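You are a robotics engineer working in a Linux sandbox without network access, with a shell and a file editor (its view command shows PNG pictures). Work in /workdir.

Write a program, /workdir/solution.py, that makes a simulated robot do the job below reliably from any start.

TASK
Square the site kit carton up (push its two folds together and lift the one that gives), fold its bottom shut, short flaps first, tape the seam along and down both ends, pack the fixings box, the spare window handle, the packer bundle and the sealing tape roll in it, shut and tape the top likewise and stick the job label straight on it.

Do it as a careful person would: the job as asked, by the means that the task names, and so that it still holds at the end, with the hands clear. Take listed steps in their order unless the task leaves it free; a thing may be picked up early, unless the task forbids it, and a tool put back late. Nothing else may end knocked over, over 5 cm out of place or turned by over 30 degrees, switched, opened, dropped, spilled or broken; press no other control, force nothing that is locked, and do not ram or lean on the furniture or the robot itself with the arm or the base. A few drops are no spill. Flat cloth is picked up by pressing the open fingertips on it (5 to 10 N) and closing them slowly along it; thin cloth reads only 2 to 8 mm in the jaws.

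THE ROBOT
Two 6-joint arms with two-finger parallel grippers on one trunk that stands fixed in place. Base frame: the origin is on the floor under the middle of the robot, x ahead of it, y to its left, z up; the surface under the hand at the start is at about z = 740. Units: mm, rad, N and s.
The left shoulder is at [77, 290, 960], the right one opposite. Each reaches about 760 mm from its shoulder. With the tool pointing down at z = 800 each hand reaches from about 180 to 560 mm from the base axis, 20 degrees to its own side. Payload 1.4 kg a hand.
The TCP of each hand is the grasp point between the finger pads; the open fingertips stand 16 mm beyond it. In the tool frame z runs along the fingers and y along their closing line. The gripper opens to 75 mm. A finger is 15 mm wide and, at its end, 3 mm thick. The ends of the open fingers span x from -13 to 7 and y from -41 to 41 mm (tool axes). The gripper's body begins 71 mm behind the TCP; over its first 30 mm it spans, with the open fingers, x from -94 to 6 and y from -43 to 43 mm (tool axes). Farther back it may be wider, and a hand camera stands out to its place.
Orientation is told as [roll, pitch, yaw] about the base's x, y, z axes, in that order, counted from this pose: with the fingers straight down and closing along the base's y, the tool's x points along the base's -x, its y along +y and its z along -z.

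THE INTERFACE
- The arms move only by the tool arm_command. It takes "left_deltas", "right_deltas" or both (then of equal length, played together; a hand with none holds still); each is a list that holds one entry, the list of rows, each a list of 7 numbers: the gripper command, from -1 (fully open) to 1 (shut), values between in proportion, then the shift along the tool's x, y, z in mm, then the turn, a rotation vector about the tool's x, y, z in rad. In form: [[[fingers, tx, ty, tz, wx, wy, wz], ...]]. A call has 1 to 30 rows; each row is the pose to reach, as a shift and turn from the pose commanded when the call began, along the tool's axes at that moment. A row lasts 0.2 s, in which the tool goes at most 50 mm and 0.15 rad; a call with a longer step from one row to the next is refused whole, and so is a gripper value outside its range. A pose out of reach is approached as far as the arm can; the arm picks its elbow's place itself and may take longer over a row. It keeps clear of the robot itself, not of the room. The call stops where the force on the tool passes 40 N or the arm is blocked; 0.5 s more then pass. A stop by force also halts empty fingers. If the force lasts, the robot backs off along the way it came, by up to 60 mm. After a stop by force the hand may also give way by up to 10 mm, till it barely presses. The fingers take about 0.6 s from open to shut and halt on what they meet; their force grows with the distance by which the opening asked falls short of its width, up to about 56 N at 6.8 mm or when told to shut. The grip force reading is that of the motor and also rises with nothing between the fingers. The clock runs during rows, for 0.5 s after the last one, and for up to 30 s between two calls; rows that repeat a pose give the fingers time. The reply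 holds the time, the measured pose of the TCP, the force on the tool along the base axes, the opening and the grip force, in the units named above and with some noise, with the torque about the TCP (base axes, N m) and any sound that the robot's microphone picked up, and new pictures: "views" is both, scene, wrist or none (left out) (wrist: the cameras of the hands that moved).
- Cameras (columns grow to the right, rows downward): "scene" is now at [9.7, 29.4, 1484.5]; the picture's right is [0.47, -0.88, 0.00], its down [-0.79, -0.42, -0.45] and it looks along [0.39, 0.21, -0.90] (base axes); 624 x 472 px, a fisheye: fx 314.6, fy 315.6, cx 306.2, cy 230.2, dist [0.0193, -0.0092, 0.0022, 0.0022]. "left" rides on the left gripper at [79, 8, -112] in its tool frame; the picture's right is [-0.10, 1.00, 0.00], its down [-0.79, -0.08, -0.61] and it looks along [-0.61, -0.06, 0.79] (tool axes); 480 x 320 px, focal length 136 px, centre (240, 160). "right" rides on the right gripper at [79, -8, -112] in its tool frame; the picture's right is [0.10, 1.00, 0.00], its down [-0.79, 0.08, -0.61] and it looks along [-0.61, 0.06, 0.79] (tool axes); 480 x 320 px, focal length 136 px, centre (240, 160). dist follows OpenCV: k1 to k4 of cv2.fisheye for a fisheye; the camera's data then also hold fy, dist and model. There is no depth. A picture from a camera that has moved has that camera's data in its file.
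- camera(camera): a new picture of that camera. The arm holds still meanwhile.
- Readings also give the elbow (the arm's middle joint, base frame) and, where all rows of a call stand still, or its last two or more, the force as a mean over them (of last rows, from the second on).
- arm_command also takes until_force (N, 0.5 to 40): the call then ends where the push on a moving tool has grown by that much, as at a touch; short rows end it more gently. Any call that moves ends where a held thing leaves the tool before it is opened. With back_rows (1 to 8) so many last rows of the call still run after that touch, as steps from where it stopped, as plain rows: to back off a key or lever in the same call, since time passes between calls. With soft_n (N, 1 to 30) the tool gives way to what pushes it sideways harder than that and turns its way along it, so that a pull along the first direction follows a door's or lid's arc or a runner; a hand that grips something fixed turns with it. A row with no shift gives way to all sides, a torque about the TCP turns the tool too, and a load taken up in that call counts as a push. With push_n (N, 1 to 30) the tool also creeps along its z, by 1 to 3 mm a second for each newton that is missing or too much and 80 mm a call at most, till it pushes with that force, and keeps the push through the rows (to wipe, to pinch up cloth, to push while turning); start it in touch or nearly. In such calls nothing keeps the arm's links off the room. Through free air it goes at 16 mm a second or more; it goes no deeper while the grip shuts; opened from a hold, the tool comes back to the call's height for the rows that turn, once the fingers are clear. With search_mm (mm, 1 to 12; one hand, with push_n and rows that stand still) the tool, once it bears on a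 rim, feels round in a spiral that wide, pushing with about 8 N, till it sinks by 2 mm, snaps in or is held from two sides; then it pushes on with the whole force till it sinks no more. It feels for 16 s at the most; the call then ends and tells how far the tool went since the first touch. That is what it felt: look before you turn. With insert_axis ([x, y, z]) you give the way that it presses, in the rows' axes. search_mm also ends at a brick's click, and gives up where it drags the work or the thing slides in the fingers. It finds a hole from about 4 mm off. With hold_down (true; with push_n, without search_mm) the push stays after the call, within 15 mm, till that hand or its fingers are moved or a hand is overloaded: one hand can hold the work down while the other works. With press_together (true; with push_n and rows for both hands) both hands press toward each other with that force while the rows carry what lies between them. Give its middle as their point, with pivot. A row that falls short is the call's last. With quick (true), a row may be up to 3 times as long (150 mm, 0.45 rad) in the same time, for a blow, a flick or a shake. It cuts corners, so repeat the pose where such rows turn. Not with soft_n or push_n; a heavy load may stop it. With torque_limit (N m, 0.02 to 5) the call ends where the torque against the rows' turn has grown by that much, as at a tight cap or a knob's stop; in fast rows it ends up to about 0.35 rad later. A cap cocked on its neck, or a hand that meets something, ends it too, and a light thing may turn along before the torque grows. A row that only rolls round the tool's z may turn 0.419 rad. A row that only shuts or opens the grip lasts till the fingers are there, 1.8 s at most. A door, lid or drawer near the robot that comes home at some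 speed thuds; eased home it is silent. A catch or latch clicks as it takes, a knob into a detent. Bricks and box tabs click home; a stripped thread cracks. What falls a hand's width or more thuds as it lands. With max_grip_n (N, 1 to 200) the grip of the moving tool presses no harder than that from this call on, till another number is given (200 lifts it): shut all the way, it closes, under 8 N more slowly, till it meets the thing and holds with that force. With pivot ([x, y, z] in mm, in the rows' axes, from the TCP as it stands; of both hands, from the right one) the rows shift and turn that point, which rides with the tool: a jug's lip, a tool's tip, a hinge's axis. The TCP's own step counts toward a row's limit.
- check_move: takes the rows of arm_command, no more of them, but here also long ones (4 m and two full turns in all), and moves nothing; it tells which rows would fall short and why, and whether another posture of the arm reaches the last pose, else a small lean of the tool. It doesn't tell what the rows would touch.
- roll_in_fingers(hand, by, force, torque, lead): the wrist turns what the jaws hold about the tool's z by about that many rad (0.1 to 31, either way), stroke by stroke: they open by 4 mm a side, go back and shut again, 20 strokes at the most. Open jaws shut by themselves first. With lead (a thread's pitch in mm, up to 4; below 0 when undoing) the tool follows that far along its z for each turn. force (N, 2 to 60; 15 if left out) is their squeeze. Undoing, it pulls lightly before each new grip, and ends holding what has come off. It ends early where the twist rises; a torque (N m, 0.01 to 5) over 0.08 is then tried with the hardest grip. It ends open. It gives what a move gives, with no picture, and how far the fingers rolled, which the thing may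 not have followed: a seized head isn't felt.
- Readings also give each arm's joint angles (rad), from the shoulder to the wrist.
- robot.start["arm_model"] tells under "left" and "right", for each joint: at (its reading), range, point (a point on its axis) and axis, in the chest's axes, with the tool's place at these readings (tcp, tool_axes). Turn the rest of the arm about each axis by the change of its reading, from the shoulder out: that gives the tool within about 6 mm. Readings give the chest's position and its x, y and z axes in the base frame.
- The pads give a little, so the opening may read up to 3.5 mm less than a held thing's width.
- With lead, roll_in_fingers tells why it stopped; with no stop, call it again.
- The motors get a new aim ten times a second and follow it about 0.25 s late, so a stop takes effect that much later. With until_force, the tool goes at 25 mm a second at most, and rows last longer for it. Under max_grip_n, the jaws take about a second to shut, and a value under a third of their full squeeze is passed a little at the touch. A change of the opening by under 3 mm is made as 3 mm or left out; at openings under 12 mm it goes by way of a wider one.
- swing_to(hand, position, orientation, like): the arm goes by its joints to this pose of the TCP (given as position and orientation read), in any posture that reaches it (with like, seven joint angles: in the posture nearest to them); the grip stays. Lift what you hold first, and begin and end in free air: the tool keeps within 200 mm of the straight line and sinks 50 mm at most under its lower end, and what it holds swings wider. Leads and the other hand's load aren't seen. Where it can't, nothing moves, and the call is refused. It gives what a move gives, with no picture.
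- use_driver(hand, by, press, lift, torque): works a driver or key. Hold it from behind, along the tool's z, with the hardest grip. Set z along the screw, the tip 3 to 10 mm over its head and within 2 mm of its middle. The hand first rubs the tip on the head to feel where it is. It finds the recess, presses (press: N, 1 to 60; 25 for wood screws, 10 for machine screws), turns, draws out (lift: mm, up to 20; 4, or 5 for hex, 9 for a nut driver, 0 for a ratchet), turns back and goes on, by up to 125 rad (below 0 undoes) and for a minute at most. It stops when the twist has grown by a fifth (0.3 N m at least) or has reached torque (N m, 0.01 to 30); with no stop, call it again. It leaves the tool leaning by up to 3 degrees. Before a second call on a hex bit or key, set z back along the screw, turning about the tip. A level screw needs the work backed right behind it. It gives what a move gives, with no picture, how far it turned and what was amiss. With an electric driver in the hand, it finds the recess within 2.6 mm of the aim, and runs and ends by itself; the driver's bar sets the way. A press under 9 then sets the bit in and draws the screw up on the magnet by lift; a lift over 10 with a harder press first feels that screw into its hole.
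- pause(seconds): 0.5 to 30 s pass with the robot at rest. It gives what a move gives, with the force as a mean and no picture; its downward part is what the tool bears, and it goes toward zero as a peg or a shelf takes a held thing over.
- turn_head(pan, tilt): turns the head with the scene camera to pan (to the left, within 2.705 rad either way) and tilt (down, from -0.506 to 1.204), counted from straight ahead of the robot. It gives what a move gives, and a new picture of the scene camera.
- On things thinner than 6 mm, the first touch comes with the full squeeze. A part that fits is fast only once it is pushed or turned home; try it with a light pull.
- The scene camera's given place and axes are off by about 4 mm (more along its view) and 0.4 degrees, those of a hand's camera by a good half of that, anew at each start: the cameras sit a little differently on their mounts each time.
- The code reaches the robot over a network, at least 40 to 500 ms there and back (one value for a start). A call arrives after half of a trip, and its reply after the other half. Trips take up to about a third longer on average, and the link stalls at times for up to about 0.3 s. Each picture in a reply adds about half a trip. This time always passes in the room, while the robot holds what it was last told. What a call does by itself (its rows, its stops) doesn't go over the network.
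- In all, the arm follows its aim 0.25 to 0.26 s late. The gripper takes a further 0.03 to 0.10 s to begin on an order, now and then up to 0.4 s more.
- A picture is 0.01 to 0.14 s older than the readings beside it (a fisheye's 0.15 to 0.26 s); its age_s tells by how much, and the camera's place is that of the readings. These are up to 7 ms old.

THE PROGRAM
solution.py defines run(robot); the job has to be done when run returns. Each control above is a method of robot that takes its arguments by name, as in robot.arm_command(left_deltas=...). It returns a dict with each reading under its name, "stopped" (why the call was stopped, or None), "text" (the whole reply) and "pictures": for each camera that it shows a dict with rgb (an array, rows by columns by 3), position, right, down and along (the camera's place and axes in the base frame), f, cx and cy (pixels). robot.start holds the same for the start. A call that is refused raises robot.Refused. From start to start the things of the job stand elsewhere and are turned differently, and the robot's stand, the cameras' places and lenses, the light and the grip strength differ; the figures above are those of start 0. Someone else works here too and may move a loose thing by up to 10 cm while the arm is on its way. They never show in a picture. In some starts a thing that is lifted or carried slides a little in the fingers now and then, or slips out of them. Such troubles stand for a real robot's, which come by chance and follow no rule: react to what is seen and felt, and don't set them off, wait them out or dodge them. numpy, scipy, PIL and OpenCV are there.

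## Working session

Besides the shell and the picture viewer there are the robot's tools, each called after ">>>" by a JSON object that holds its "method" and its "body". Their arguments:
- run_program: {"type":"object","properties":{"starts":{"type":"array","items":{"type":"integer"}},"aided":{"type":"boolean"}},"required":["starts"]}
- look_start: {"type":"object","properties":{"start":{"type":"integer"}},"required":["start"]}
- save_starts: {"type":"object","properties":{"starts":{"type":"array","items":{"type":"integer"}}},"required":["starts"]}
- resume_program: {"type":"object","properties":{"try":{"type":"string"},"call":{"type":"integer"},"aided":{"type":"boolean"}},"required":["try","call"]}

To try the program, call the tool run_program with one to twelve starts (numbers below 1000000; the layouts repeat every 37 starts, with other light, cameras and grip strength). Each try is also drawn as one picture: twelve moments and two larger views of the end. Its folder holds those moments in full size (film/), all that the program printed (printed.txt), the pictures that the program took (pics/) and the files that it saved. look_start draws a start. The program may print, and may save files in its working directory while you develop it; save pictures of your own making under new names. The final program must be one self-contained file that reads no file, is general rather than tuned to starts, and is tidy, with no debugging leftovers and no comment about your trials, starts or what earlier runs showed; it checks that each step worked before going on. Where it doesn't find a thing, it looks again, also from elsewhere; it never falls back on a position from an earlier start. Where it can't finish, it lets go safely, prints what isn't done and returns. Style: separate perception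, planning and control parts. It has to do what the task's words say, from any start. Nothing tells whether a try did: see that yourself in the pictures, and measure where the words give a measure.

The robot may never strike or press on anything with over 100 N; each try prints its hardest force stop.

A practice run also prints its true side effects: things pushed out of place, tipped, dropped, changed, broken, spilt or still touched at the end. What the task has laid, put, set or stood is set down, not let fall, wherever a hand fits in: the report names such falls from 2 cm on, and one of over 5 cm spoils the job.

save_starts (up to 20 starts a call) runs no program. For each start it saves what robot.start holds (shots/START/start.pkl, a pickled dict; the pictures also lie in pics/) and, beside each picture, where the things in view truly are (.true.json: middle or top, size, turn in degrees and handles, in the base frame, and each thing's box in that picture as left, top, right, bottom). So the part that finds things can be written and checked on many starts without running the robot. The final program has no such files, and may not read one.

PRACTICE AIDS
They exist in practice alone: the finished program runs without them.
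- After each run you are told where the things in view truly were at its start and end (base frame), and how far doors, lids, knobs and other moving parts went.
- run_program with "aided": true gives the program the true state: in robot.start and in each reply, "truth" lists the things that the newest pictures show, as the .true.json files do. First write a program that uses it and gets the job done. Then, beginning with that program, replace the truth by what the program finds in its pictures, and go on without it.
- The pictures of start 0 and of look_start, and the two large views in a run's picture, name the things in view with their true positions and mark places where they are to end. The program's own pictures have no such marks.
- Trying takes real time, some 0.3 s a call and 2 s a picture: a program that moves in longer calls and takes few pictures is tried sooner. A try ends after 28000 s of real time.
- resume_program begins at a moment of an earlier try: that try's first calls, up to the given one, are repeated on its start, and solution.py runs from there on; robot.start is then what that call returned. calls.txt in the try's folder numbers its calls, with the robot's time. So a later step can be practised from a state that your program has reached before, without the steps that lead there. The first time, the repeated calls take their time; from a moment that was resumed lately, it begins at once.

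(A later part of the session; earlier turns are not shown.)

View /workdir/tmp/m.png

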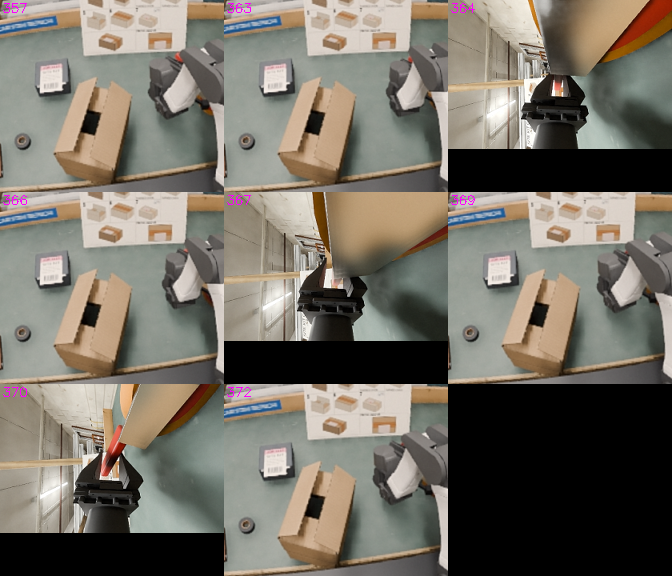

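```bash
cd /workdir; python3 tmp/v.py 099_start612 364,367,370 3 1.0 0,0,480,320; cp tmp/m.png tmp/m1.png; python3 tmp/v.py 099_start612 363,366,369 3 2.5 330,100,530,260; sed -n 1,110p prog/45_moves.py; grep -n "GUN_PLATE" -A32 prog/30_things.py | head -90
```

```text
364 r None 
367 r None 
370 r None 
363 s None 
366 s None 
369 s None 
# --------------------------------------------------------------------------------------
# Planning: how the hands work on the things
# --------------------------------------------------------------------------------------

NO_FORCE = np.zeros(3)


class Aim(namedtuple("Aim", "pose force at", defaults=[NO_FORCE, None])):
    """A pose of the tool in which it pushes with a force at a point, by default at the TCP."""

    @property
    def point(self):
        return self.pose.p if self.at is None else self.at

    def shifted(self, by):
        return Aim(Pose(self.pose.p + by, self.pose.R), self.force, self.point + by)


def touching(frame, place, along, closing, force=NO_FORCE, contact=FINGERTIP):
    """The aim that brings a point of the tool to a place; all but that point are in the frame."""
    R, at = frame.R @ tool_axes(along, closing), point(frame, *place)
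    return Aim(Pose(at - R @ contact, R), frame.R @ force, at)


def both(aim, values):
    """A path for each hand, with one aim for each of the values."""
    return {hand: [aim(hand, value) for value in values] for hand in SIDE}


# Squaring up: the left fingertips stop the fold that stays, the right ones lift the other.

FLAT_FOLDS = {"left": -LENGTH / 2 * X, "right": (LENGTH / 2 + WIDTH) * X}


def at_fold(hand, frame, place, push=0.0, down=0.0):
    s = SIDE[hand]
    return touching(frame, place, leaning(35 if s > 0 else -12, 6), -X, (s * push, 0, -down))


def before_fold(hand, lying):
    angle = 0 if hand == "left" or is_flat(lying) else lying.angles[0]
    aim = opening_up(hand, lying.frame, FLAT_FOLDS[hand] - 22 * SIDE[hand] * X, angle)
    return Aim(raised(aim.pose, 0 if angle else 50))


def opening_up(hand, frame, start, angle, harder=0.0):
    """The aim when the walls stand at an angle; start is where the fingertips met their fold.
    Against a harder push the left fingertips brace themselves on the bench."""
    def by_angle(*pairs):
        return np.interp(angle, pairs[::2], pairs[1::2])

    wall, normal = np.array([cos(angle), 0, sin(angle)]), np.array([-sin(angle), 0, cos(angle)])
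    force = by_angle(0, 1, 55, 4) * normal - by_angle(0, 16, 10, 15, 30, 9, 60, 6, 105, 5, 145, 2) * wall
    if hand == "right":
        return touching(frame, start + WIDTH * (wall - X),
                        leaning(by_angle(30, -12, 100, 25), by_angle(30, 6, 100, 24)), -X,
                        force - harder * unit(LENGTH * X + WIDTH * wall),
                        FINGERTIP + by_angle(20, 0, 70, 20) * np.array([0, 0.42, -1]))
    return touching(frame, start + max(angle - 100, 0) * np.array([-4, 0, 2.5]),
                    leaning(by_angle(40, 35, 90, 50), 7), -X,
                    (harder / 3 - force[0], 0, -4 - harder) if angle <= 100 else NO_FORCE)


# Moving the open carton, which a squeeze would skew: the left hand pinches a long bottom flap,
# turned in the flap's plane. A lying carton is tipped over its far edge, which stays on the bench
# but for the middle of the way; with little room behind, it is drawn nearer from the start.
# A hand that can't come level with the flap starts at a slant.

FlapHold = namedtuple("FlapHold", "carton spot side turn slant drawn")
TIPPED = (0, 0.25, 0.75, 1), (90, 60, 22, 0)  # degrees still to go, at some shares of the way


def tipped_by_the_flap(hold, share):
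    """At a share of the way: the frame in the carton's middle, its level axes, and the degrees to go."""
    start, lying = hold.carton.spot, hold.carton.kind is LYING
    if lying:
        start = Spot(*point(hold.carton.frame, WIDTH * cos(hold.carton.angles[0]), TO_FLAP_EDGES + TO_SIDE, 0)[:2],
                     start.yaw)
    to_go = np.interp(share, *TIPPED) * lying
    nearer, across = (between(start, hold.spot, np.interp(share, during, (0, 1)))
                      for during in ((0 if hold.drawn else 0.3, 0.6), (0.36, 0.69)))
    level = pose_of(across._replace(x=nearer.x), TABLE + np.interp(share, (0.25, 0.35, 0.65, 0.75), (0, 25, 25, 0)))
    middle = point(level, *about_x(to_go) @ (0, TO_SIDE, TO_FLAP_EDGES) - TO_SIDE * Y)
    return Pose(middle, level.R @ about_x(to_go)), level.R, to_go


def by_the_flap(hold, share, back=0.0, weight=0.0):
    """The aim at a share of the way from where the carton lies or stands to standing at the spot."""
    middle, level, to_go = tipped_by_the_flap(hold, share)
    slanted = level @ about_x(min(to_go, 90 - hold.slant))
    pinched = point(middle, 0, hold.side * (WIDTH + CARD) / 2, HEIGHT / 2 + FLAP - 20)
    return Aim(Pose(pinched + back * slanted @ UP, slanted @ tool_axes(leaning(hold.turn, 0), Y)),
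               weight * UP, middle.p)


# Turning over and carrying: the carton hangs between the two shut grippers' tips and swings
# about them. A pivot is a frame between the tips, with its y axis towards the left hand.

Hold = namedtuple("Hold", "start end half lift sweep pitches", defaults=[0.0, None])
CARTON_WEIGHT, SQUEEZE = 2.0, 8.5
SWEEP = 60.0  # how far the tools pitch along with a carton that swings


def clamping(hand, pivot, half, pitch, squeeze=0.0, bear=0.0):
    s = SIDE[hand]
    return touching(pivot, s * half * Y, (cos(pitch), -0.85 * s, -sin(pitch)), Y, (0, -s * squeeze, bear))


def pivot_on_its_way(hold, share):
    top = hold.end.p[2] + hold.lift
87:GUN_PLATE = prism("grey", [(-48, -28), (-48, 8), (40, 16), (148, -42), (146, -60), (20, -40)], 0, 2)
88-
89-
90-def tumbled(roll, pitch=0.0):
91-    """The gun at rest on the bench after a fall. From the side, its roller shows the tape."""
92-    solids = [Solid("warm" if colour == "dark" else colour, points @ (about_y(pitch) @ about_x(roll)).T)
93:              for colour, points in (*GUN.build(), GUN_PLATE)]
94-    lowest = min(points[:, 2].min() for _, points in solids)
95-    return rigid(GUN.name, ANY_WAY, *(Solid(colour, points - lowest * UP) for colour, points in solids))
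96-
97-
98-PLATE_UP = tumbled(180)
99-ON_EDGE = (tumbled(-90, -21), tumbled(-90, -10), tumbled(-90), tumbled(90, -6))
100-GUN_POSES = (GUN, PLATE_UP, *ON_EDGE)
101-FEEDER = rigid("label feeder", ANY_WAY,
102-               cuboid("dark", (-23, 84), (-59, 59), (0, FEEDER_HEIGHT - 1)),
103-               cuboid("white", (-LABEL_LENGTH / 2, LABEL_LENGTH / 2),
104-                      (-LABEL_WIDTH / 2, LABEL_WIDTH / 2), (FEEDER_HEIGHT - 1, FEEDER_HEIGHT)))
105-LEAFLET = rigid("leaflet", FACING,
106-                cuboid("white", (-96, 96), (-210, 210), (0, 3)),
107-                *(Solid("white", np.array([(0.513 * z - 96 + thick, y, z) for z in heights
108-                                           for y in (-210, 210) for thick in (0, 4)]))
109-                  for heights in itertools.pairwise((0, 45, 95, 160, 265))))
110-BENCH_DEPTH, BENCH_WIDTH = 691.0, 1329.0
111-BENCH = rigid("bench", FACING, cuboid("bench", (-BENCH_DEPTH / 2, BENCH_DEPTH / 2),
112-                                   (-BENCH_WIDTH / 2, BENCH_WIDTH / 2), (-0.1, 0)))
113-
114-
115-class Thing(namedtuple("Thing", "kind spot angles", defaults=[()])):
116-    """A thing at its place on the bench, with the angles of its folds if it has any."""
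117-
118-    @property
119-    def frame(self):
120-        return pose_of(self.spot)
121-
122-    def solids(self):
123-        p, R = self.frame
124-        return [Solid(colour, p + points @ R.T) for colour, points in self.kind.build(*self.angles)]
125-
```

View /workdir/tmp/m1.png

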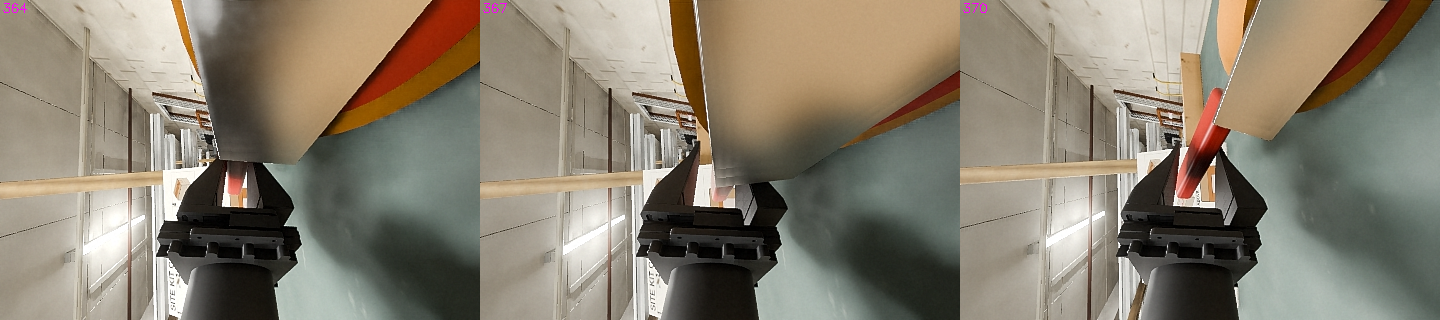

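View /workdir/tmp/m.png

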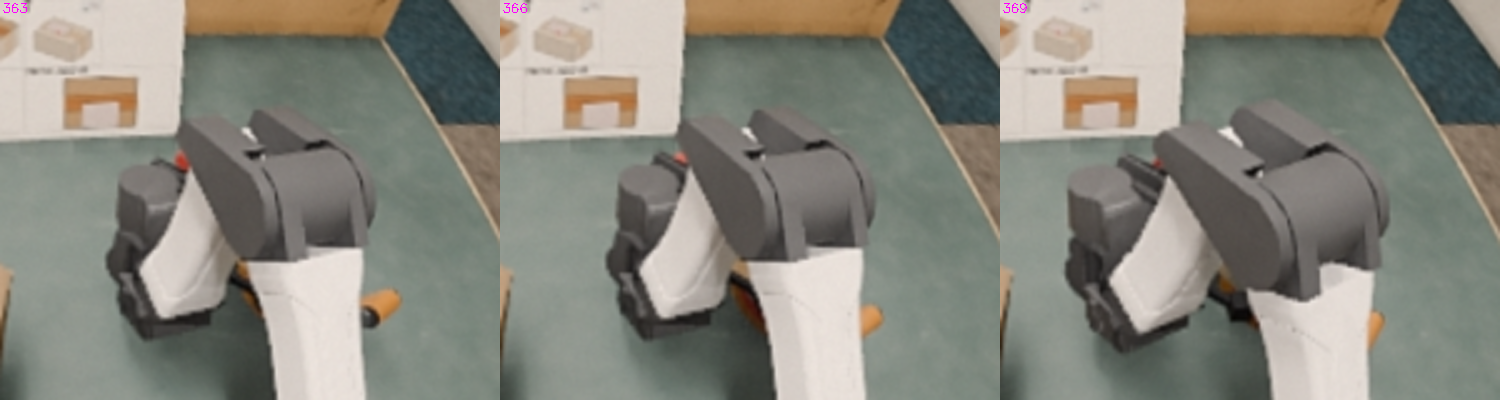

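```bash
cd /workdir; grep -n "GRIPS\b" -B1 -A22 prog/45_moves.py | sed -n 1,90p; grep -n "def gun_righted" -B60 -A50 prog/50_plan.py; cat tmp/exp_drop.py; cat tmp/ed.py
```

```text
241-Grip = namedtuple("Grip", "width xs y z above lean force weight")
242:GRIPS = {FIXINGS: Grip(50.0, (0, -18, 18, -36, 36), 0.0, 16.0, 7.0, 16.0, 20.0, 1.5),
243-         HANDLE: Grip(13.0, (18, 36, 52), -7.0, 9.0, 3.0, 24.0, 45.0, 1.5),
244-         BUNDLE: Grip(29.0, (0, -18, 18, -34, 34), 0.0, 12.0, 7.0, 18.0, 25.0, 0.6),
245-         ROLL: Grip(54.0, (0,), 0.0, 10.0, 6.0, 0.0, 18.0, 0.4),
246-         GUN: Grip(23.0, (-62,), -16.5, 29.0, 10.0, 45.0, 200.0, 5.3),
247-         PLATE_UP: Grip(23.0, (-72,), 16.5, 27.0, 8.0, 0.0, 200.0, 5.3)}
248-ONTO_ITS_EDGE = Pose(61 * UP, about_x(80))  # how the gun is set down if it has lain plate up
249-HOVER = 60.0
250-HEADROOM = 55.0  # over the open carton, for a carried thing that has swung down in the jaws
251-
252-
253-def lean_of(pose):
254-    """The sine of the angle between the jaws' closing line and the level."""
255-    return abs(pose.R[2, 1])
256-
257-
258-def is_slid(kind, grasp):
259-    """The gun would swing in a leaning grip, so then it stays on the bench."""
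260-    return kind is GUN and lean_of(grasp) > 0.1
261-
262-
263-def jaws_for(kind, grasp):
264:    return min(GRIPS[kind].width + 22 + 30 * lean_of(grasp), WIDE_OPEN)
265-
266-
267-def above(pose, height):
268-    """Over a pose. Low down, leaning jaws back off so that what lies between them stays clear.
269-    High up, a tool that points straight down is pitched out to spare the wrist."""
270-    if height <= HOVER:
271-        way = UP - pose.R[2, 1] * pose.R[:, 1]
272-        aside = way[:2] / max(way[2], math.hypot(*way[:2]) / 1.5)
273-        return Pose(pose.p + height * np.array([*aside, 1.0]), pose.R)
274-    pitch = np.interp(height, (HOVER, 150), (0, 16)) if abs(pose.R[2, 0]) < 0.1 else 0
275-    return Pose(pose.p + height * UP, pose.R @ about_y(-pitch))
276-
277-
278-def lofted(hand, pose):
279-    """Higher by the headroom, and pitched farther out."""
280-    across = heading(bearing(pose.p - shoulder(hand)) + 90)
281-    return Pose(pose.p + HEADROOM * UP, rotation(-0.25 * across) @ pose.R)
282-
283-
284-@functools.cache
285-def grasps(kind, loose=False):
286-    """Poses of the tool in a thing's frame, the most upright and central first. Loose ones
287-    reach farther, but the thing may shift as the jaws close."""
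288:    grip, found = GRIPS[kind], []
289-    tilts = (0, -15, 15, -30, 30, -45, 45, -60, 60) if loose else (0, -9, 9, -18, 18, -28, 28, -40, 40)
290-    leans = np.linspace(-grip.lean, grip.lean, 2 * math.ceil(grip.lean / 12) + 1) if loose else (0,)
291-    for tilt, lean in sorted(itertools.product(tilts, leans), key=lambda pair: abs(pair[0]) + 3 * abs(pair[1])):
292-        for x, turn in itertools.product(grip.xs, (0, 180)):
293-            R = about_x(lean) @ about_y(tilt) @ about_z(turn) @ TOOL_DOWN
294-            tips = np.array([(edge, side * (grip.width / 2 + 5), 16) for edge in (-13, 7) for side in (-1, 1)])
295-            z = grip.above - (tips @ R[2]).min()
296-            found.append(Pose(np.array([x, grip.y - (z - grip.z) * sin(lean) / cos(lean), z]), R))
297-    other_parts = Thing(kind, Spot(0, 0, 0)).boxes()[1:] if kind in GUN_POSES else []
298-    return [grasp for grasp in found
299-            if gap_to_boxes(carried_by(raised(grasp, TABLE), hand_balls(45.0)), other_parts) > -7]
300-
301-
302-# What lies in the carton has to stay below or between the swings of the short flaps. For each
303-# thing: places along the carton, the place across it, the height above its floor, and the step
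304-# across that takes it away from what it is likeliest to catch on.
305-
306-FLOOR = 2 * CARD + 0.5
307-Berth = namedtuple("Berth", "xs across height aside")
308-BERTHS = {FIXINGS: Berth((0,), -32, 0, 3), HANDLE: Berth((-25, -16), 22, 0, 5),
309-          BUNDLE: Berth((40, 46), 46, 0, -3), ROLL: Berth((0, 8, -8), -22, 32, 4)}
310-
--
314-    xs, across, height, _ = BERTHS[kind]
315:    return [compose(carton.frame, Pose(np.array([x, across, FLOOR + height + GRIPS[kind].width / 2 * sin(lean)]),
316-                                       about_x(math.copysign(lean, across))))
317-            for lean in ((0,) if kind is HANDLE else (8, 12, 16)) for x in xs]
318-
319-
320-# Dragging: shut fingertips press on a thing, pitched away from the shoulder, and slide it.
321-
322-Press = namedtuple("Press", "hand place pitch roll")
323-
324-
325-def pressing_on(press, spot, up=0.0, down=0.0):
326-    place = point(pose_of(spot), *press.place) + up * UP
327-    out = heading(bearing(place - shoulder(press.hand)))
328-    return touching(BASE, place, sin(press.pitch) * out - cos(press.pitch) * UP, press.roll * out, -down * UP)
329-
330-
331-def press_places(thing, spot):
332-    """Where hands may press on a thing: both on the lying carton, so that it can be turned."""
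358-        plan = Planner(self.bench, dict(self.things))
359-        for other in ahead:
360-            for parked in itertools.islice(plan.free_places(other, self.store(other)), 1):
361-                plan.things["place of the " + other.kind.name] = parked
362-        spots = self.store(thing)
363-        return first_good((planner.parking(thing, spots, count=120, room=room)
364-                           for planner in ((plan, self) if ahead else (self,)) for room in (14, 6)), 0.3)
365-
366-    def in_the_way(self, thing, margin=0.0):
367-        nearest = min(solid.points[:, 1].min() for solid in thing.solids())
368-        return nearest < np.clip(self.left - 190, 130, 215) + margin
369-
370-    def askew(self, thing):
371-        """How far the handle is turned from the only way round that it can be packed."""
372-        wanted, = self.facing_left_arm(thing.spot[:1], thing.spot[1:2])
373-        return wrap(thing.spot.yaw - wanted.yaw) if thing.kind is HANDLE else 0.0
374-
375-    def clearing(self):
376-        """The next transfer or drag that makes room for the work, or None if there is none."""
377-        def away(thing):
378-            return apart(thing.spot, shoulder("left"))
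379-
380-        def ways():
381-            yield from (self.storing(thing, strays[:n]) for n, thing in enumerate(strays))
382-            for thing in (thing for thing in strays if away(thing) > 500 or abs(self.askew(thing)) > 85):
383-                spots = self.facing_left_arm(range(int(self.front) + 30, 480, 20), range(140, -41, -20),
384-                                             np.clip(self.askew(thing), -70, 70))
385-                yield self.parking(thing, spots, count=150)
386-                for aside in (40, 20, 0, -20, 60, -40) if away(thing) > 450 else ():
387-                    yield self.drag(thing, Spot(thing.spot.x - 110, thing.spot.y + aside, thing.spot.yaw))
388-
389-        items = [self.things[kind.name] for kind in CONTENTS if kind.name in self.things]
390-        strays = [thing for thing in items
391-                  if self.in_the_way(thing) or away(thing) > 570 or abs(self.askew(thing)) > 65]
392-        return first_good(ways(), 0.5).option
393-
394-    def into_carton(self, thing):
395-        carton = self.things["carton"]
396-        return self.transfer(thing, berths(carton, thing.kind), grasps(thing.kind), open_walls(carton), ("left",))
397-
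398-    def packing(self, kind):
399-        """The transfer of a thing into the carton, or else to where it can be taken better, or None."""
400-        thing = self.things[kind.name]
401-        best = self.into_carton(thing)
402-        if best.merit < 0.35:
403-            spots = self.facing_left_arm(range(int(self.front) + 30, 500, 30),
404-                                         range(min(int(self.left) - 25, 400), -120, -20))
405-            nearer = self.parking(thing, spots, lambda parked: self.into_carton(parked).merit > best.merit + 0.2, 4)
406-            best = nearer if nearer.option else best
407-        return best.option
408-
409-    def to_hand(self, gun):
410-        return merit(grip_paths("right", gun.frame, TAPING_GRASP, HOVER), self.around(GUN.name), hand_balls(47), 10)
411-
412-    def gun_nearer(self):
413-        gun = self.things[GUN.name]
414-        way = bearing((400 - gun.spot.x, -450 - gun.spot.y, 0))
415-        spots = [stepped(gun.spot, way + turn, far) for far in (130, 80) for turn in (0, 20, -20, 40, -40, 60, 80)]
416-        return first_good((self.drag(gun, spot) for spot in spots), 0.5)
417-
418:    def gun_righted(self):
419-        """A gun that stands on its edge is pulled over onto its plate. One that lies plate up
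420-        is first stood on its edge."""
421-        def leaves_room(parked):
422-            return self.standing_room(Thing(GUN, stepped(parked.spot, parked.spot.yaw - 90, 90))) >= 1
423-
424-        gun = self.things[GUN.name]
425-        if gun.kind in ON_EDGE:
426-            to_plate = gun.spot.yaw - 90 * np.sign(gun.kind.build()[1].points[0, 1])
427-            return first_good((self.drag(gun, stepped(gun.spot, to_plate + turn, 80 / cos(turn)))
428-                               for turn in (0, 20, -20, 40, -40)), 0.5)
429-        spots = self.grid(range(int(self.front) + 100, 520, 50), range(-560, -359, 50), range(-180, 180, 30),
430-                          Spot(400, -450, 0))
431-        places = filter(leaves_room, self.free_places(gun, spots, 40))
432-        return self.transfer(gun, [compose(parked.frame, ONTO_ITS_EDGE) for parked in places],
433-                             grasps(PLATE_UP, True), hands=("right",))
434-
435-    def gun_to_hand(self):
436-        """A transfer that lays the gun so that it can be taken for taping, even if it lands a little off."""
437-        def suits(gun):
438-            return all(self.to_hand(gun.moved(Spot(*np.add(gun.spot, off)))) >= 1
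439-                       for off in ((0, 0, 0), (16, -20, 0), (8, -8, 6), (8, -8, -6)))
440-
441-        spots = [Spot(x, y, bearing((x, y, 0) - shoulder("right")) + turn)
442-                 for x in range(int(self.front) + 50, 520, 25) for y in range(-700, -359, 25)
443-                 for turn in (75, 90, 105)]
444-        spots.sort(key=lambda spot: apart(spot, self.things[GUN.name].spot) + spot.y)
445-        return self.parking(self.things[GUN.name], spots, suits, 25)
446-
447-    def gun_home(self, home):
448-        """A transfer to the gun's own place, or as little short of it as the arm's reach demands."""
449-        gun, out = self.things[GUN.name], bearing(pose_of(home).p - shoulder("right"))
450-        turn = np.clip(wrap(out - home.yaw), -1, 1)
451-        spots = [stepped(home, out, -short)._replace(yaw=home.yaw + 0.6 * short * turn) for short in (0, 10, 20)]
452-        return self.transfer(gun, [pose_of(spot) for spot in spots], grasps(GUN, True), hands=("right",))
453-
454-    def spot_for(self, thing, merits, spots):
455-        """Where the thing is now if that will do, else the first of the spots that suits well,
456-        even if the thing lands a little off it."""
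457-        def arriving(spot):
458-            there = thing.moved(spot)
459-            yield from merits(there)
460-            if thing.kind is UPRIGHT:
461-                yield 1.3 * fit_hold(carrying(there, spot), self.around("carton")).merit
462-
463-        def robust(spot):
464-            yield from arriving(spot)
465-            for off in ((7, 7, 3), (7, -7, -3), (-7, 0, 0)):
466-                yield from (value / 0.6 for value in arriving(Spot(*np.add(spot, off))))
467-
468-        def shunned(spot):
def dev_steps(job):
    rng=np.random.default_rng(int(job.arms.reply['right_position'][0]*10))
    def drop(n):
        A=job.arms; job.lay_gun_to_hand(); carton=job.bring(Planner.taping_spot)
        job.pick('right',job.things[GUN.name],TAPING_GRASP); T=Taping(A,carton)
        slope,side=slope_at_side(carton),-TO_SIDE-ROLLER[2]
        aims=[T.aim(80,side-30,20,slope or 80),T.aim(T.END+20,0,15,85),T.aim(60,side-60,0,slope or 70),T.aim(T.END+25,0,-40,88),T.aim(0,side-130,-30,50)]
        k=int(rng.integers(len(aims))); A.travel('right',(aims[k] if k!=3 else aims[1]).pose,job.boxes())
        if k==3: A.move(right=[aims[3]])
        with contextlib.suppress(Trouble): A.fingers(right=34.)
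        job.withdraw(); say('dropped',n,'aim',k)
    def recover():
        g=job.flat_gun(); say('flat',np.array(g.spot).round())
    s=job.steps()[:6]
    for n in range(4): s+=[('drop',functools.partial(drop,n)),('recover',recover)]
    return s+[('back',job.put_gun_back)]
_mg=Job.move_gun
def mg(self,planned):
    g=self.things.get(GUN.name); say('move_gun',getattr(planned,'__name__','home'),g and (GUN_POSES.index(g.kind),np.array(g.spot).round().tolist()))
    return _mg(self,planned)
Job.move_gun=mg
SNAP=BSNAP=0
def sub(f,a,b,c=1):
    import glob
    f=glob.glob('/workdir/prog/%s*'%f)[0]; s=open(f).read(); assert a in s,(f,a); assert c!=1 or s.count(a)==1,('many',a); open(f,'w').write(s.replace(a,b))
def cut(f,a,b,new=''):
    import glob
    f=glob.glob('/workdir/prog/%s*'%f)[0]; s=open(f).read(); i=s.index(a); j=s.index(b,i+1) if b else len(s); open(f,'w').write(s[:i]+new+s[j:])
```

```bash
cd /workdir; sed -n 1,357p prog/50_plan.py
```

```text
# --------------------------------------------------------------------------------------
# Planning: free ways, places and grasps
# --------------------------------------------------------------------------------------

def boxes_of(things):
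    return [box for thing in things for box in thing.boxes()]


def bench_top(leeway=0.0):
    return [block(BASE, (190, -1200, TABLE - 200), (1200, 1200, TABLE - leeway))]


def clearance(hand, q, on_tool, boxes):
    balls = arm_balls(hand, q, on_tool)
    return min(gap_to_boxes(balls, boxes), gap_to_body(hand, balls))


def leeways(hand, q, on_tool, boxes, other_arm, load):
    """All that an arm on its way has to keep above zero. A load is kept low, and out of postures
    in which it would weigh the hand down too far."""
    balls = arm_balls(hand, q, on_tool)
    gaps = [gap_to_boxes(balls, boxes), gap_to_body(hand, balls), gap_between_balls(balls, other_arm),
            wrist_reach(hand, q) - 60]
    if load.weight:
        gaps += [80 - droop(hand, q, load.weight, load.centre), TABLE + 470 - forward(hand, q).p[2]]
    return np.array(gaps)


def route(hand, start, goal, room, margin):
    """Joint angles to pass through from start to goal with so much room to spare, or None."""
    ends = [(q, room(q) - 3) for q in (start, goal)]

    def free(a, b):
        count = int(np.abs(b - a).max() / 0.05) + 2
        for t in sorted(np.linspace(0, 1, count), key=lambda t: abs(t - 0.5)):
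            q = a + (b - a) * t
            near_ends = np.minimum(*(gaps + 40 * np.abs(q - end).max() for end, gaps in ends))
            if np.any(room(q) < np.minimum(margin, near_ends)):
                return False
        return True

    def drawn_back(q, up, back):
        p, R = forward(hand, q)
        return np.clip(inverse(hand, Pose(p + up * UP - back * R[:, 2], R)), *(LIMITS + (0.05, -0.05)).T)

    def tightened(way):
        for _ in range(40):
            shares = np.sort(chance.uniform(0, len(way) - 1, 2))
            (first, a), (last, b) = ((int(t), way[int(t)] + (way[int(t) + 1] - way[int(t)]) * (t % 1)) for t in shares)
            if first < last and free(a, b):
                way = way[:first + 1] + [a, b] + way[last + 1:]
        kept = [way[0]]
        for q, after in itertools.pairwise(way[1:]):
            kept += [] if free(kept[-1], after) else [q]
        return kept[1:] + [goal]

    if free(start, goal):
        return [goal]
    trees = [[[end]] for end in (start, goal)]
    for tree, end in zip(trees, (start, goal)):
        for up, back in ((50, 0), (0, 50), (120, 0), (60, 80), (170, 20), (210, 40)):
            if free(end, drawn_back(end, up, back)):
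                tree.append([end, drawn_back(end, up, back)])
    for out, home in sorted(itertools.product(*trees), key=lambda pair: max(forward(hand, way[-1]).p[2] for way in pair)):
        if free(out[-1], home[-1]):
            return out[1:] + home[::-1]
    chance = np.random.default_rng(0)
    for n in range(800):
        grown, other = trees[n % 2], trees[1 - n % 2]
        q = start + (goal - start) * chance.random() + chance.normal(size=6) * (0.25 + n / 1200)
        way = min(grown, key=lambda way: np.linalg.norm(way[-1] - q))
        q = way[-1] + (q - way[-1]) * chance.choice((0.15, 0.4, 1, 1))
        if joint_margin(q) > 0.05 and free(way[-1], q):
            grown.append(way + [q])
            for back in sorted(other, key=lambda way: np.linalg.norm(way[-1] - q))[:3]:
                if free(q, back[-1]):
                    out, home = (grown[-1], back) if n % 2 == 0 else (back, grown[-1])
                    return tightened(out + home[::-1])
    return None


def viewpoints(hand):
    """Poses above the bench, in postures like those of the work, for calibrating a hand."""
    s = SIDE[hand]
    return [Pose(np.array([x, y * s, z]), about_z(yaw * s) @ about_y(-pitch) @ about_x(-lean * s)
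                 @ TOOL_DOWN @ about_z(roll * s))
            for x, y, z, yaw, pitch, lean, roll in ((370, 330, 930, -70, 0, 0, 0),
                                                    (330, 150, 940, -10, -10, 0, 0),
                                                    (420, 60, 930, 10, 10, 45, -15),
                                                    (500, 130, 920, -20, 40, 0, -80),
                                                    (470, 200, 920, -10, 35, 0, 85))]


SHUT_HAND = hand_balls(0.0)


def merit(paths, boxes=(), on_tool=SHUT_HAND, room=25.0):
    """1 or more if the hands can follow their paths with ease, 0 or less if they can't."""
    postures, least = [], math.inf
    for hand, path in paths.items():
        for aim in path:
            postures.append((hand, inverse(hand, aim.pose)))
            least = min(least, ease(postures[-1][1]))
            if least <= 0:
                return least
    return min(least, *(clearance(hand, q, on_tool, boxes) / room for hand, q in postures))


def choose(options, merits, enough=1.0):
    """The first option whose merits are all enough, else the one whose worst merit is best."""
    best = Choice(0.0, None)
    for option in options:
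        worst = math.inf
        for value in merits(option):
            worst = min(worst, value)
            if worst <= best.merit:
                break
        if worst > best.merit:
            best = Choice(worst, option)
        if best.merit >= enough:
            break
    return best


def first_good(choices, enough):
    return choose(choices, lambda choice: [choice.merit], enough).option or Choice(0.0, None)


def arms_apart(left, right):
    return min(gap_between_balls(*(arm_balls(hand, inverse(hand, aim.pose), SHUT_HAND)
                                   for hand, aim in zip(SIDE, aims))) for aims in zip(left, right))


def joined(*parts):
    return {hand: [aim for paths in parts for aim in paths.get(hand, ())] for hand in SIDE}


def carried(thing, grasp):
    """The balls of a thing as they ride on a tool that holds it."""
    return carried_by(seen_from(grasp, BASE), thing.moved(Spot(0, 0, 0)).balls() - (0, 0, TABLE, 0))


def balance_point(kind, grasp):
    """Where a thing's weight acts, in the axes of a tool that holds it."""
    return seen_from(grasp, Pose(np.array([15.0 * (kind in GUN_POSES), 0, 15]), np.eye(3))).p


def droop_under_gun(pose):
    return droop("right", inverse("right", pose), GRIPS[GUN].weight, balance_point(GUN, TAPING_GRASP))


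def squared(lying):
    """The carton as it is expected to lie once it is squared."""
    slid = point(lying.frame, -SQUARING_SLIDE * is_flat(lying), 0, 0)
    return Thing(LYING, Spot(*slid[:2], lying.spot.yaw), (90.0,))


def squaring_paths(flat):
    def aim(hand, angle):
        return opening_up(hand, flat.frame, FLAT_FOLDS[hand] - 15 * SIDE[hand] * X * (angle == 0), angle)
    return both(aim, (0, 30, 60, 100, 143, 106, 112, 119, 127))


def hold_path(hand, hold):
    return ([swinging(hand, hold, share) for share in (0.7, 0, 0.5, 1, 0.3)]
            + [beside(hand, hold), beside(hand, hold, True)])


def fit_hold(hold, boxes):
    """The hold with the pitch that suits each hand best."""
    def merits(hand):
        return lambda pitch: [merit({hand: hold_path(hand, hold._replace(pitches={hand: pitch}))},
                                    boxes, room=15)]

    pitches = {}
    for hand in SIDE:
        tried = (45, 30, 60, 15, 75) if hold.sweep else (65, 50, 80, 35, 95, 20, 110)
        pitches[hand] = choose(tried, merits(hand))
        if pitches[hand].option is None:
            return Choice(0.0, None)
    return Choice(min(choice.merit for choice in pitches.values()),
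                  hold._replace(pitches={hand: choice.option for hand, choice in pitches.items()}))


def fit_flap_hold(carton, spot, boxes, drawn=False):
    def merits(hold):
        aims = [by_the_flap(hold, share) for share in (0, 1, 0.35, 0.65, 0.15, 0.5, 0.85)]
        yield 2 * merit({"left": aims + [by_the_flap(hold, 0, 55), by_the_flap(hold, 1, 60)]}, boxes)

    ways = [(1, slant) for slant in (0, 8, 16, 24, 30)] if carton.kind is LYING else [(1, 0), (-1, 0)]
    return choose((FlapHold(carton, spot, side, turn, slant, drawn) for side, slant in ways
                   for turn in (30, 15, 42, 0, 52)), merits)


def short_flap_paths(carton):
    return both(lambda hand, angle: on_short_flap(hand, carton, angle, gap=20 * (angle == 0)), (0, 70, OVERBEND[carton.kind]))


def long_flap_paths(carton):
    return joined(both(lambda hand, angle: on_long_flap(hand, carton, angle, gap=25 * (angle < 30)), (20, 50, 90)),
                  {"left": [astride_seam(carton, 70), astride_seam(carton), beside_seam(carton)]})


def taping_paths(carton):
    end, top = TO_END + ROLLER_RADIUS, CARD + ROLLER_RADIUS
    return {"right": [with_roller(carton, (x, 0, z), slope) for x, z, slope in (
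        (end + 25, top + 15, 85), (end + 25, top - 60, 88), (78, top, 84), (0, top, 60),
        (-55, top, 43), (-end - 20, top, 43), (-end, top - 60, 43), (-end, top - 60, 62))]}


def slope_at_side(carton):
    """The slope at which the gun can be set against the carton's right side, or None."""
    def merits(slope):
        yield merit({"right": [with_roller(carton, (80, -TO_SIDE - ROLLER[2] - gap, z), slope)
                               for gap, z in ((30, 45), (25, -25), (0, -25))]}) - 0.5

    return choose((85, 75, 65, 50), merits, 0.5).option


def label_paths(pinch, feeder):
    frame = label_frame(feeder)
    return {pinch.hand: [pinching(pinch, frame, *LABEL_PEEL[0], back=50)]
            + [pinching(pinch, frame, *way) for way in LABEL_PEEL[::3]]}


def laying_paths(pinch, carton):
    target, other = compose(rim(carton), pinch.place), OTHER[pinch.hand]
    return {pinch.hand: [pinching(pinch, target, *LABEL_LAY[0]), pinching(pinch, target, *LABEL_LAY[-1]),
                         pinching(pinch, target, *LABEL_LAY[-1], back=55)],
            other: [on_label(other, carton, target, x, 40) for x in (48, -48)]}


Transfer = namedtuple("Transfer", "hand thing grasp target")
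Drag = namedtuple("Drag", "presses thing spot")
Shift = namedtuple("Shift", "hold landed")
ACROSS, ASLANT = Spot(410, -20, -90), Spot(400, -20, -60)  # for the first flaps, and on the way there
ALONG = Spot(435, -40, -19)  # for the other flaps and for the tape
SQUARING_SLIDE = 42.0  # how far the left fold gives way while the right one is lifted
OVER_FLAPS = TABLE + TO_SHUT_FACE + TO_FLAP_EDGES + 20


def grip_paths(hand, frame, grasp, height):
    pose = compose(frame, grasp)
    return {hand: [Aim(above(pose, height * share)) for share in (0, 1, 1 / 3, 2 / 3)]}


def packing_merits(carton):
    for kind in CONTENTS:
        hand, walls = hand_balls(GRIPS[kind].width + 6), open_walls(carton)
        yield choose(itertools.product(grasps(kind), berths(carton, kind)), lambda way: [
            merit(grip_paths("left", way[1], way[0], OVER_FLAPS - way[1].p[2]), walls, hand, 7)]).merit


def crowds(neighbour, thing):
    """Whether it will lie where the fingers have to go when the thing is picked up."""
    if thing.kind not in GRIPS or thing.kind is ROLL and neighbour.kind in CONTENTS:
        return False
    grip = GRIPS[thing.kind]
    middle, half = np.array([grip.xs[0], grip.y, 0.0]), np.array([30, grip.width / 2 + 24, 1])
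    return any(gap_on_bench(block(thing.frame, middle - half, middle + half), box) <= 0 for box in neighbour.boxes())


def alike(thing):
    """The thing, turned in each way that it looks the same."""
    step = {ROUND: 20, EITHER_END: 180}.get(thing.kind.yaws, 360)
    return [thing.moved(thing.spot._replace(yaw=thing.spot.yaw + turn)) for turn in range(0, 360, step)]


class Planner:
    """Chooses places, holds and grasps among the things as they were last seen."""

    def __init__(self, bench, things, shunned=()):
        self.bench, self.things, self.shunned = bench, things, shunned
        self.front, self.left = bench.spot.x - BENCH_DEPTH / 2, bench.spot.y + BENCH_WIDTH / 2

    def boxes(self, *but):
        return boxes_of(thing for name, thing in self.things.items() if name not in but)

    def obstacles(self, *but):
        """What the arms must keep clear of. The label comes off at a touch, so it counts as larger."""
        label = self.things[FEEDER.name].boxes()[-1]
        return self.boxes(*but) + [label._replace(half=label.half + 8)]

    def around(self, *but):
        return self.obstacles(*but) + bench_top(8)

    def grid(self, xs, ys, yaws, first):
        spots = [Spot(*spot) for spot in itertools.product(xs, ys, yaws)]
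        return sorted(spots, key=lambda spot: apart(spot, first) + 2 * abs(spot.yaw - first.yaw))

    def standing_room(self, thing, room=30.0, inside=95.0):
        """Merit of a place: well within the bench's edge and clear of the other things."""
        own = thing.boxes()
        gaps = [gap_on_bench(a, b) for a in own for b in self.boxes(thing.kind.name)
                if apart(a.centre, b.centre) < math.hypot(*a.half[:2]) + math.hypot(*b.half[:2]) + 2 * room]
        if thing.kind in CONTENTS:
            footing = 1 - overhang(self.bench, np.vstack([corners(box) for box in own])).max() / 10
        else:
            footing = ramp(-overhang(self.bench, np.mean([box.centre for box in own], axis=0)), 40, inside)
        return min(footing, min(gaps, default=2 * room) / room)

    def free_to_slide(self, thing, spot):
        way = [thing.moved(between(thing.spot, spot, share)) for share in np.linspace(0, 1, 5)]
        start, *later = (self.standing_room(step, 10) for step in way)
        return min(later) >= min(start, 0.5) - 0.1

    def transfer(self, thing, targets, options, walls=None, hands=tuple(SIDE)):
        """How to take a thing, with one of some grasps, to one of some frames."""
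        def placing(target):
            yield merit(grip_paths(hand, target, grasp, OVER_FLAPS - target.p[2] if walls else 45), there, narrow, 7)
            if is_slid(thing.kind, grasp):
                way = [pose_of(between(thing.spot, spot_of(target), share)) for share in np.linspace(0, 1, 9)]
                yield merit({hand: [Aim(compose(frame, grasp)) for frame in way]}, around, narrow, 7)
                yield math.inf if self.free_to_slide(thing, spot_of(target)) else 0.0

        around = self.around(thing.kind.name)
        there = walls + self.around(thing.kind.name, "carton") if walls else around
        best, narrow = Choice(0.0, None), hand_balls(GRIPS[thing.kind].width + 6)
        for grasp, hand in itertools.product(options, hands):
            wide = hand_balls(jaws_for(thing.kind, grasp) - 2)
            pick = choose(alike(thing), lambda turned: [
                merit(grip_paths(hand, turned.frame, grasp, HOVER), around, wide, 8)])
            if pick.merit > best.merit:
                place = choose(targets, placing)
                if min(pick.merit, place.merit) > best.merit:
                    best = Choice(min(pick.merit, place.merit),
                                  Transfer(hand, pick.option, grasp, place.option))
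            if best.merit >= 0.85:
                break
        return best

    def free_places(self, thing, spots, room=14.0):
        others = [other for other in self.things.values() if other.kind is not thing.kind]
        return (parked for parked in map(thing.moved, spots) if self.standing_room(parked, room) >= 1
                and not any(crowds(parked, other) or crowds(other, parked) for other in others))

    def parking(self, thing, spots, suits=lambda parked: True, count=60, room=14.0):
        """A transfer to one of the first few spots that are free and that suit."""
        places = itertools.islice(filter(suits, self.free_places(thing, spots, room)), count)
        return self.transfer(thing, [parked.frame for parked in places], grasps(thing.kind, True))

    def facing_left_arm(self, xs, ys, turn=0.0):
        return [Spot(x, y, bearing((x, y, 0) - shoulder("left")) / 2 + turn) for y in ys for x in xs]

    def store(self, thing):
        """Spots to the left of where the carton is worked on, from the bench's corner outwards.
        The roll, which might roll off, is rather kept away from the edges."""
        def order(spot):
            near_edge = max(overhang(self.bench, pose_of(spot).p) + 75, 0)
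            return 0.6 * spot.x - spot.y + 4 * near_edge * (thing.kind is ROLL)

        spots = self.facing_left_arm(range(int(self.front) + 30, 590, 14),
                                     range(min(int(self.left) - 16, 400), 150, -7))
        return sorted((spot for spot in spots if not self.in_the_way(thing.moved(spot), 6)), key=order)

    def storing(self, thing, ahead=()):
        """A transfer into the store that leaves the best places free for some other things."""
```

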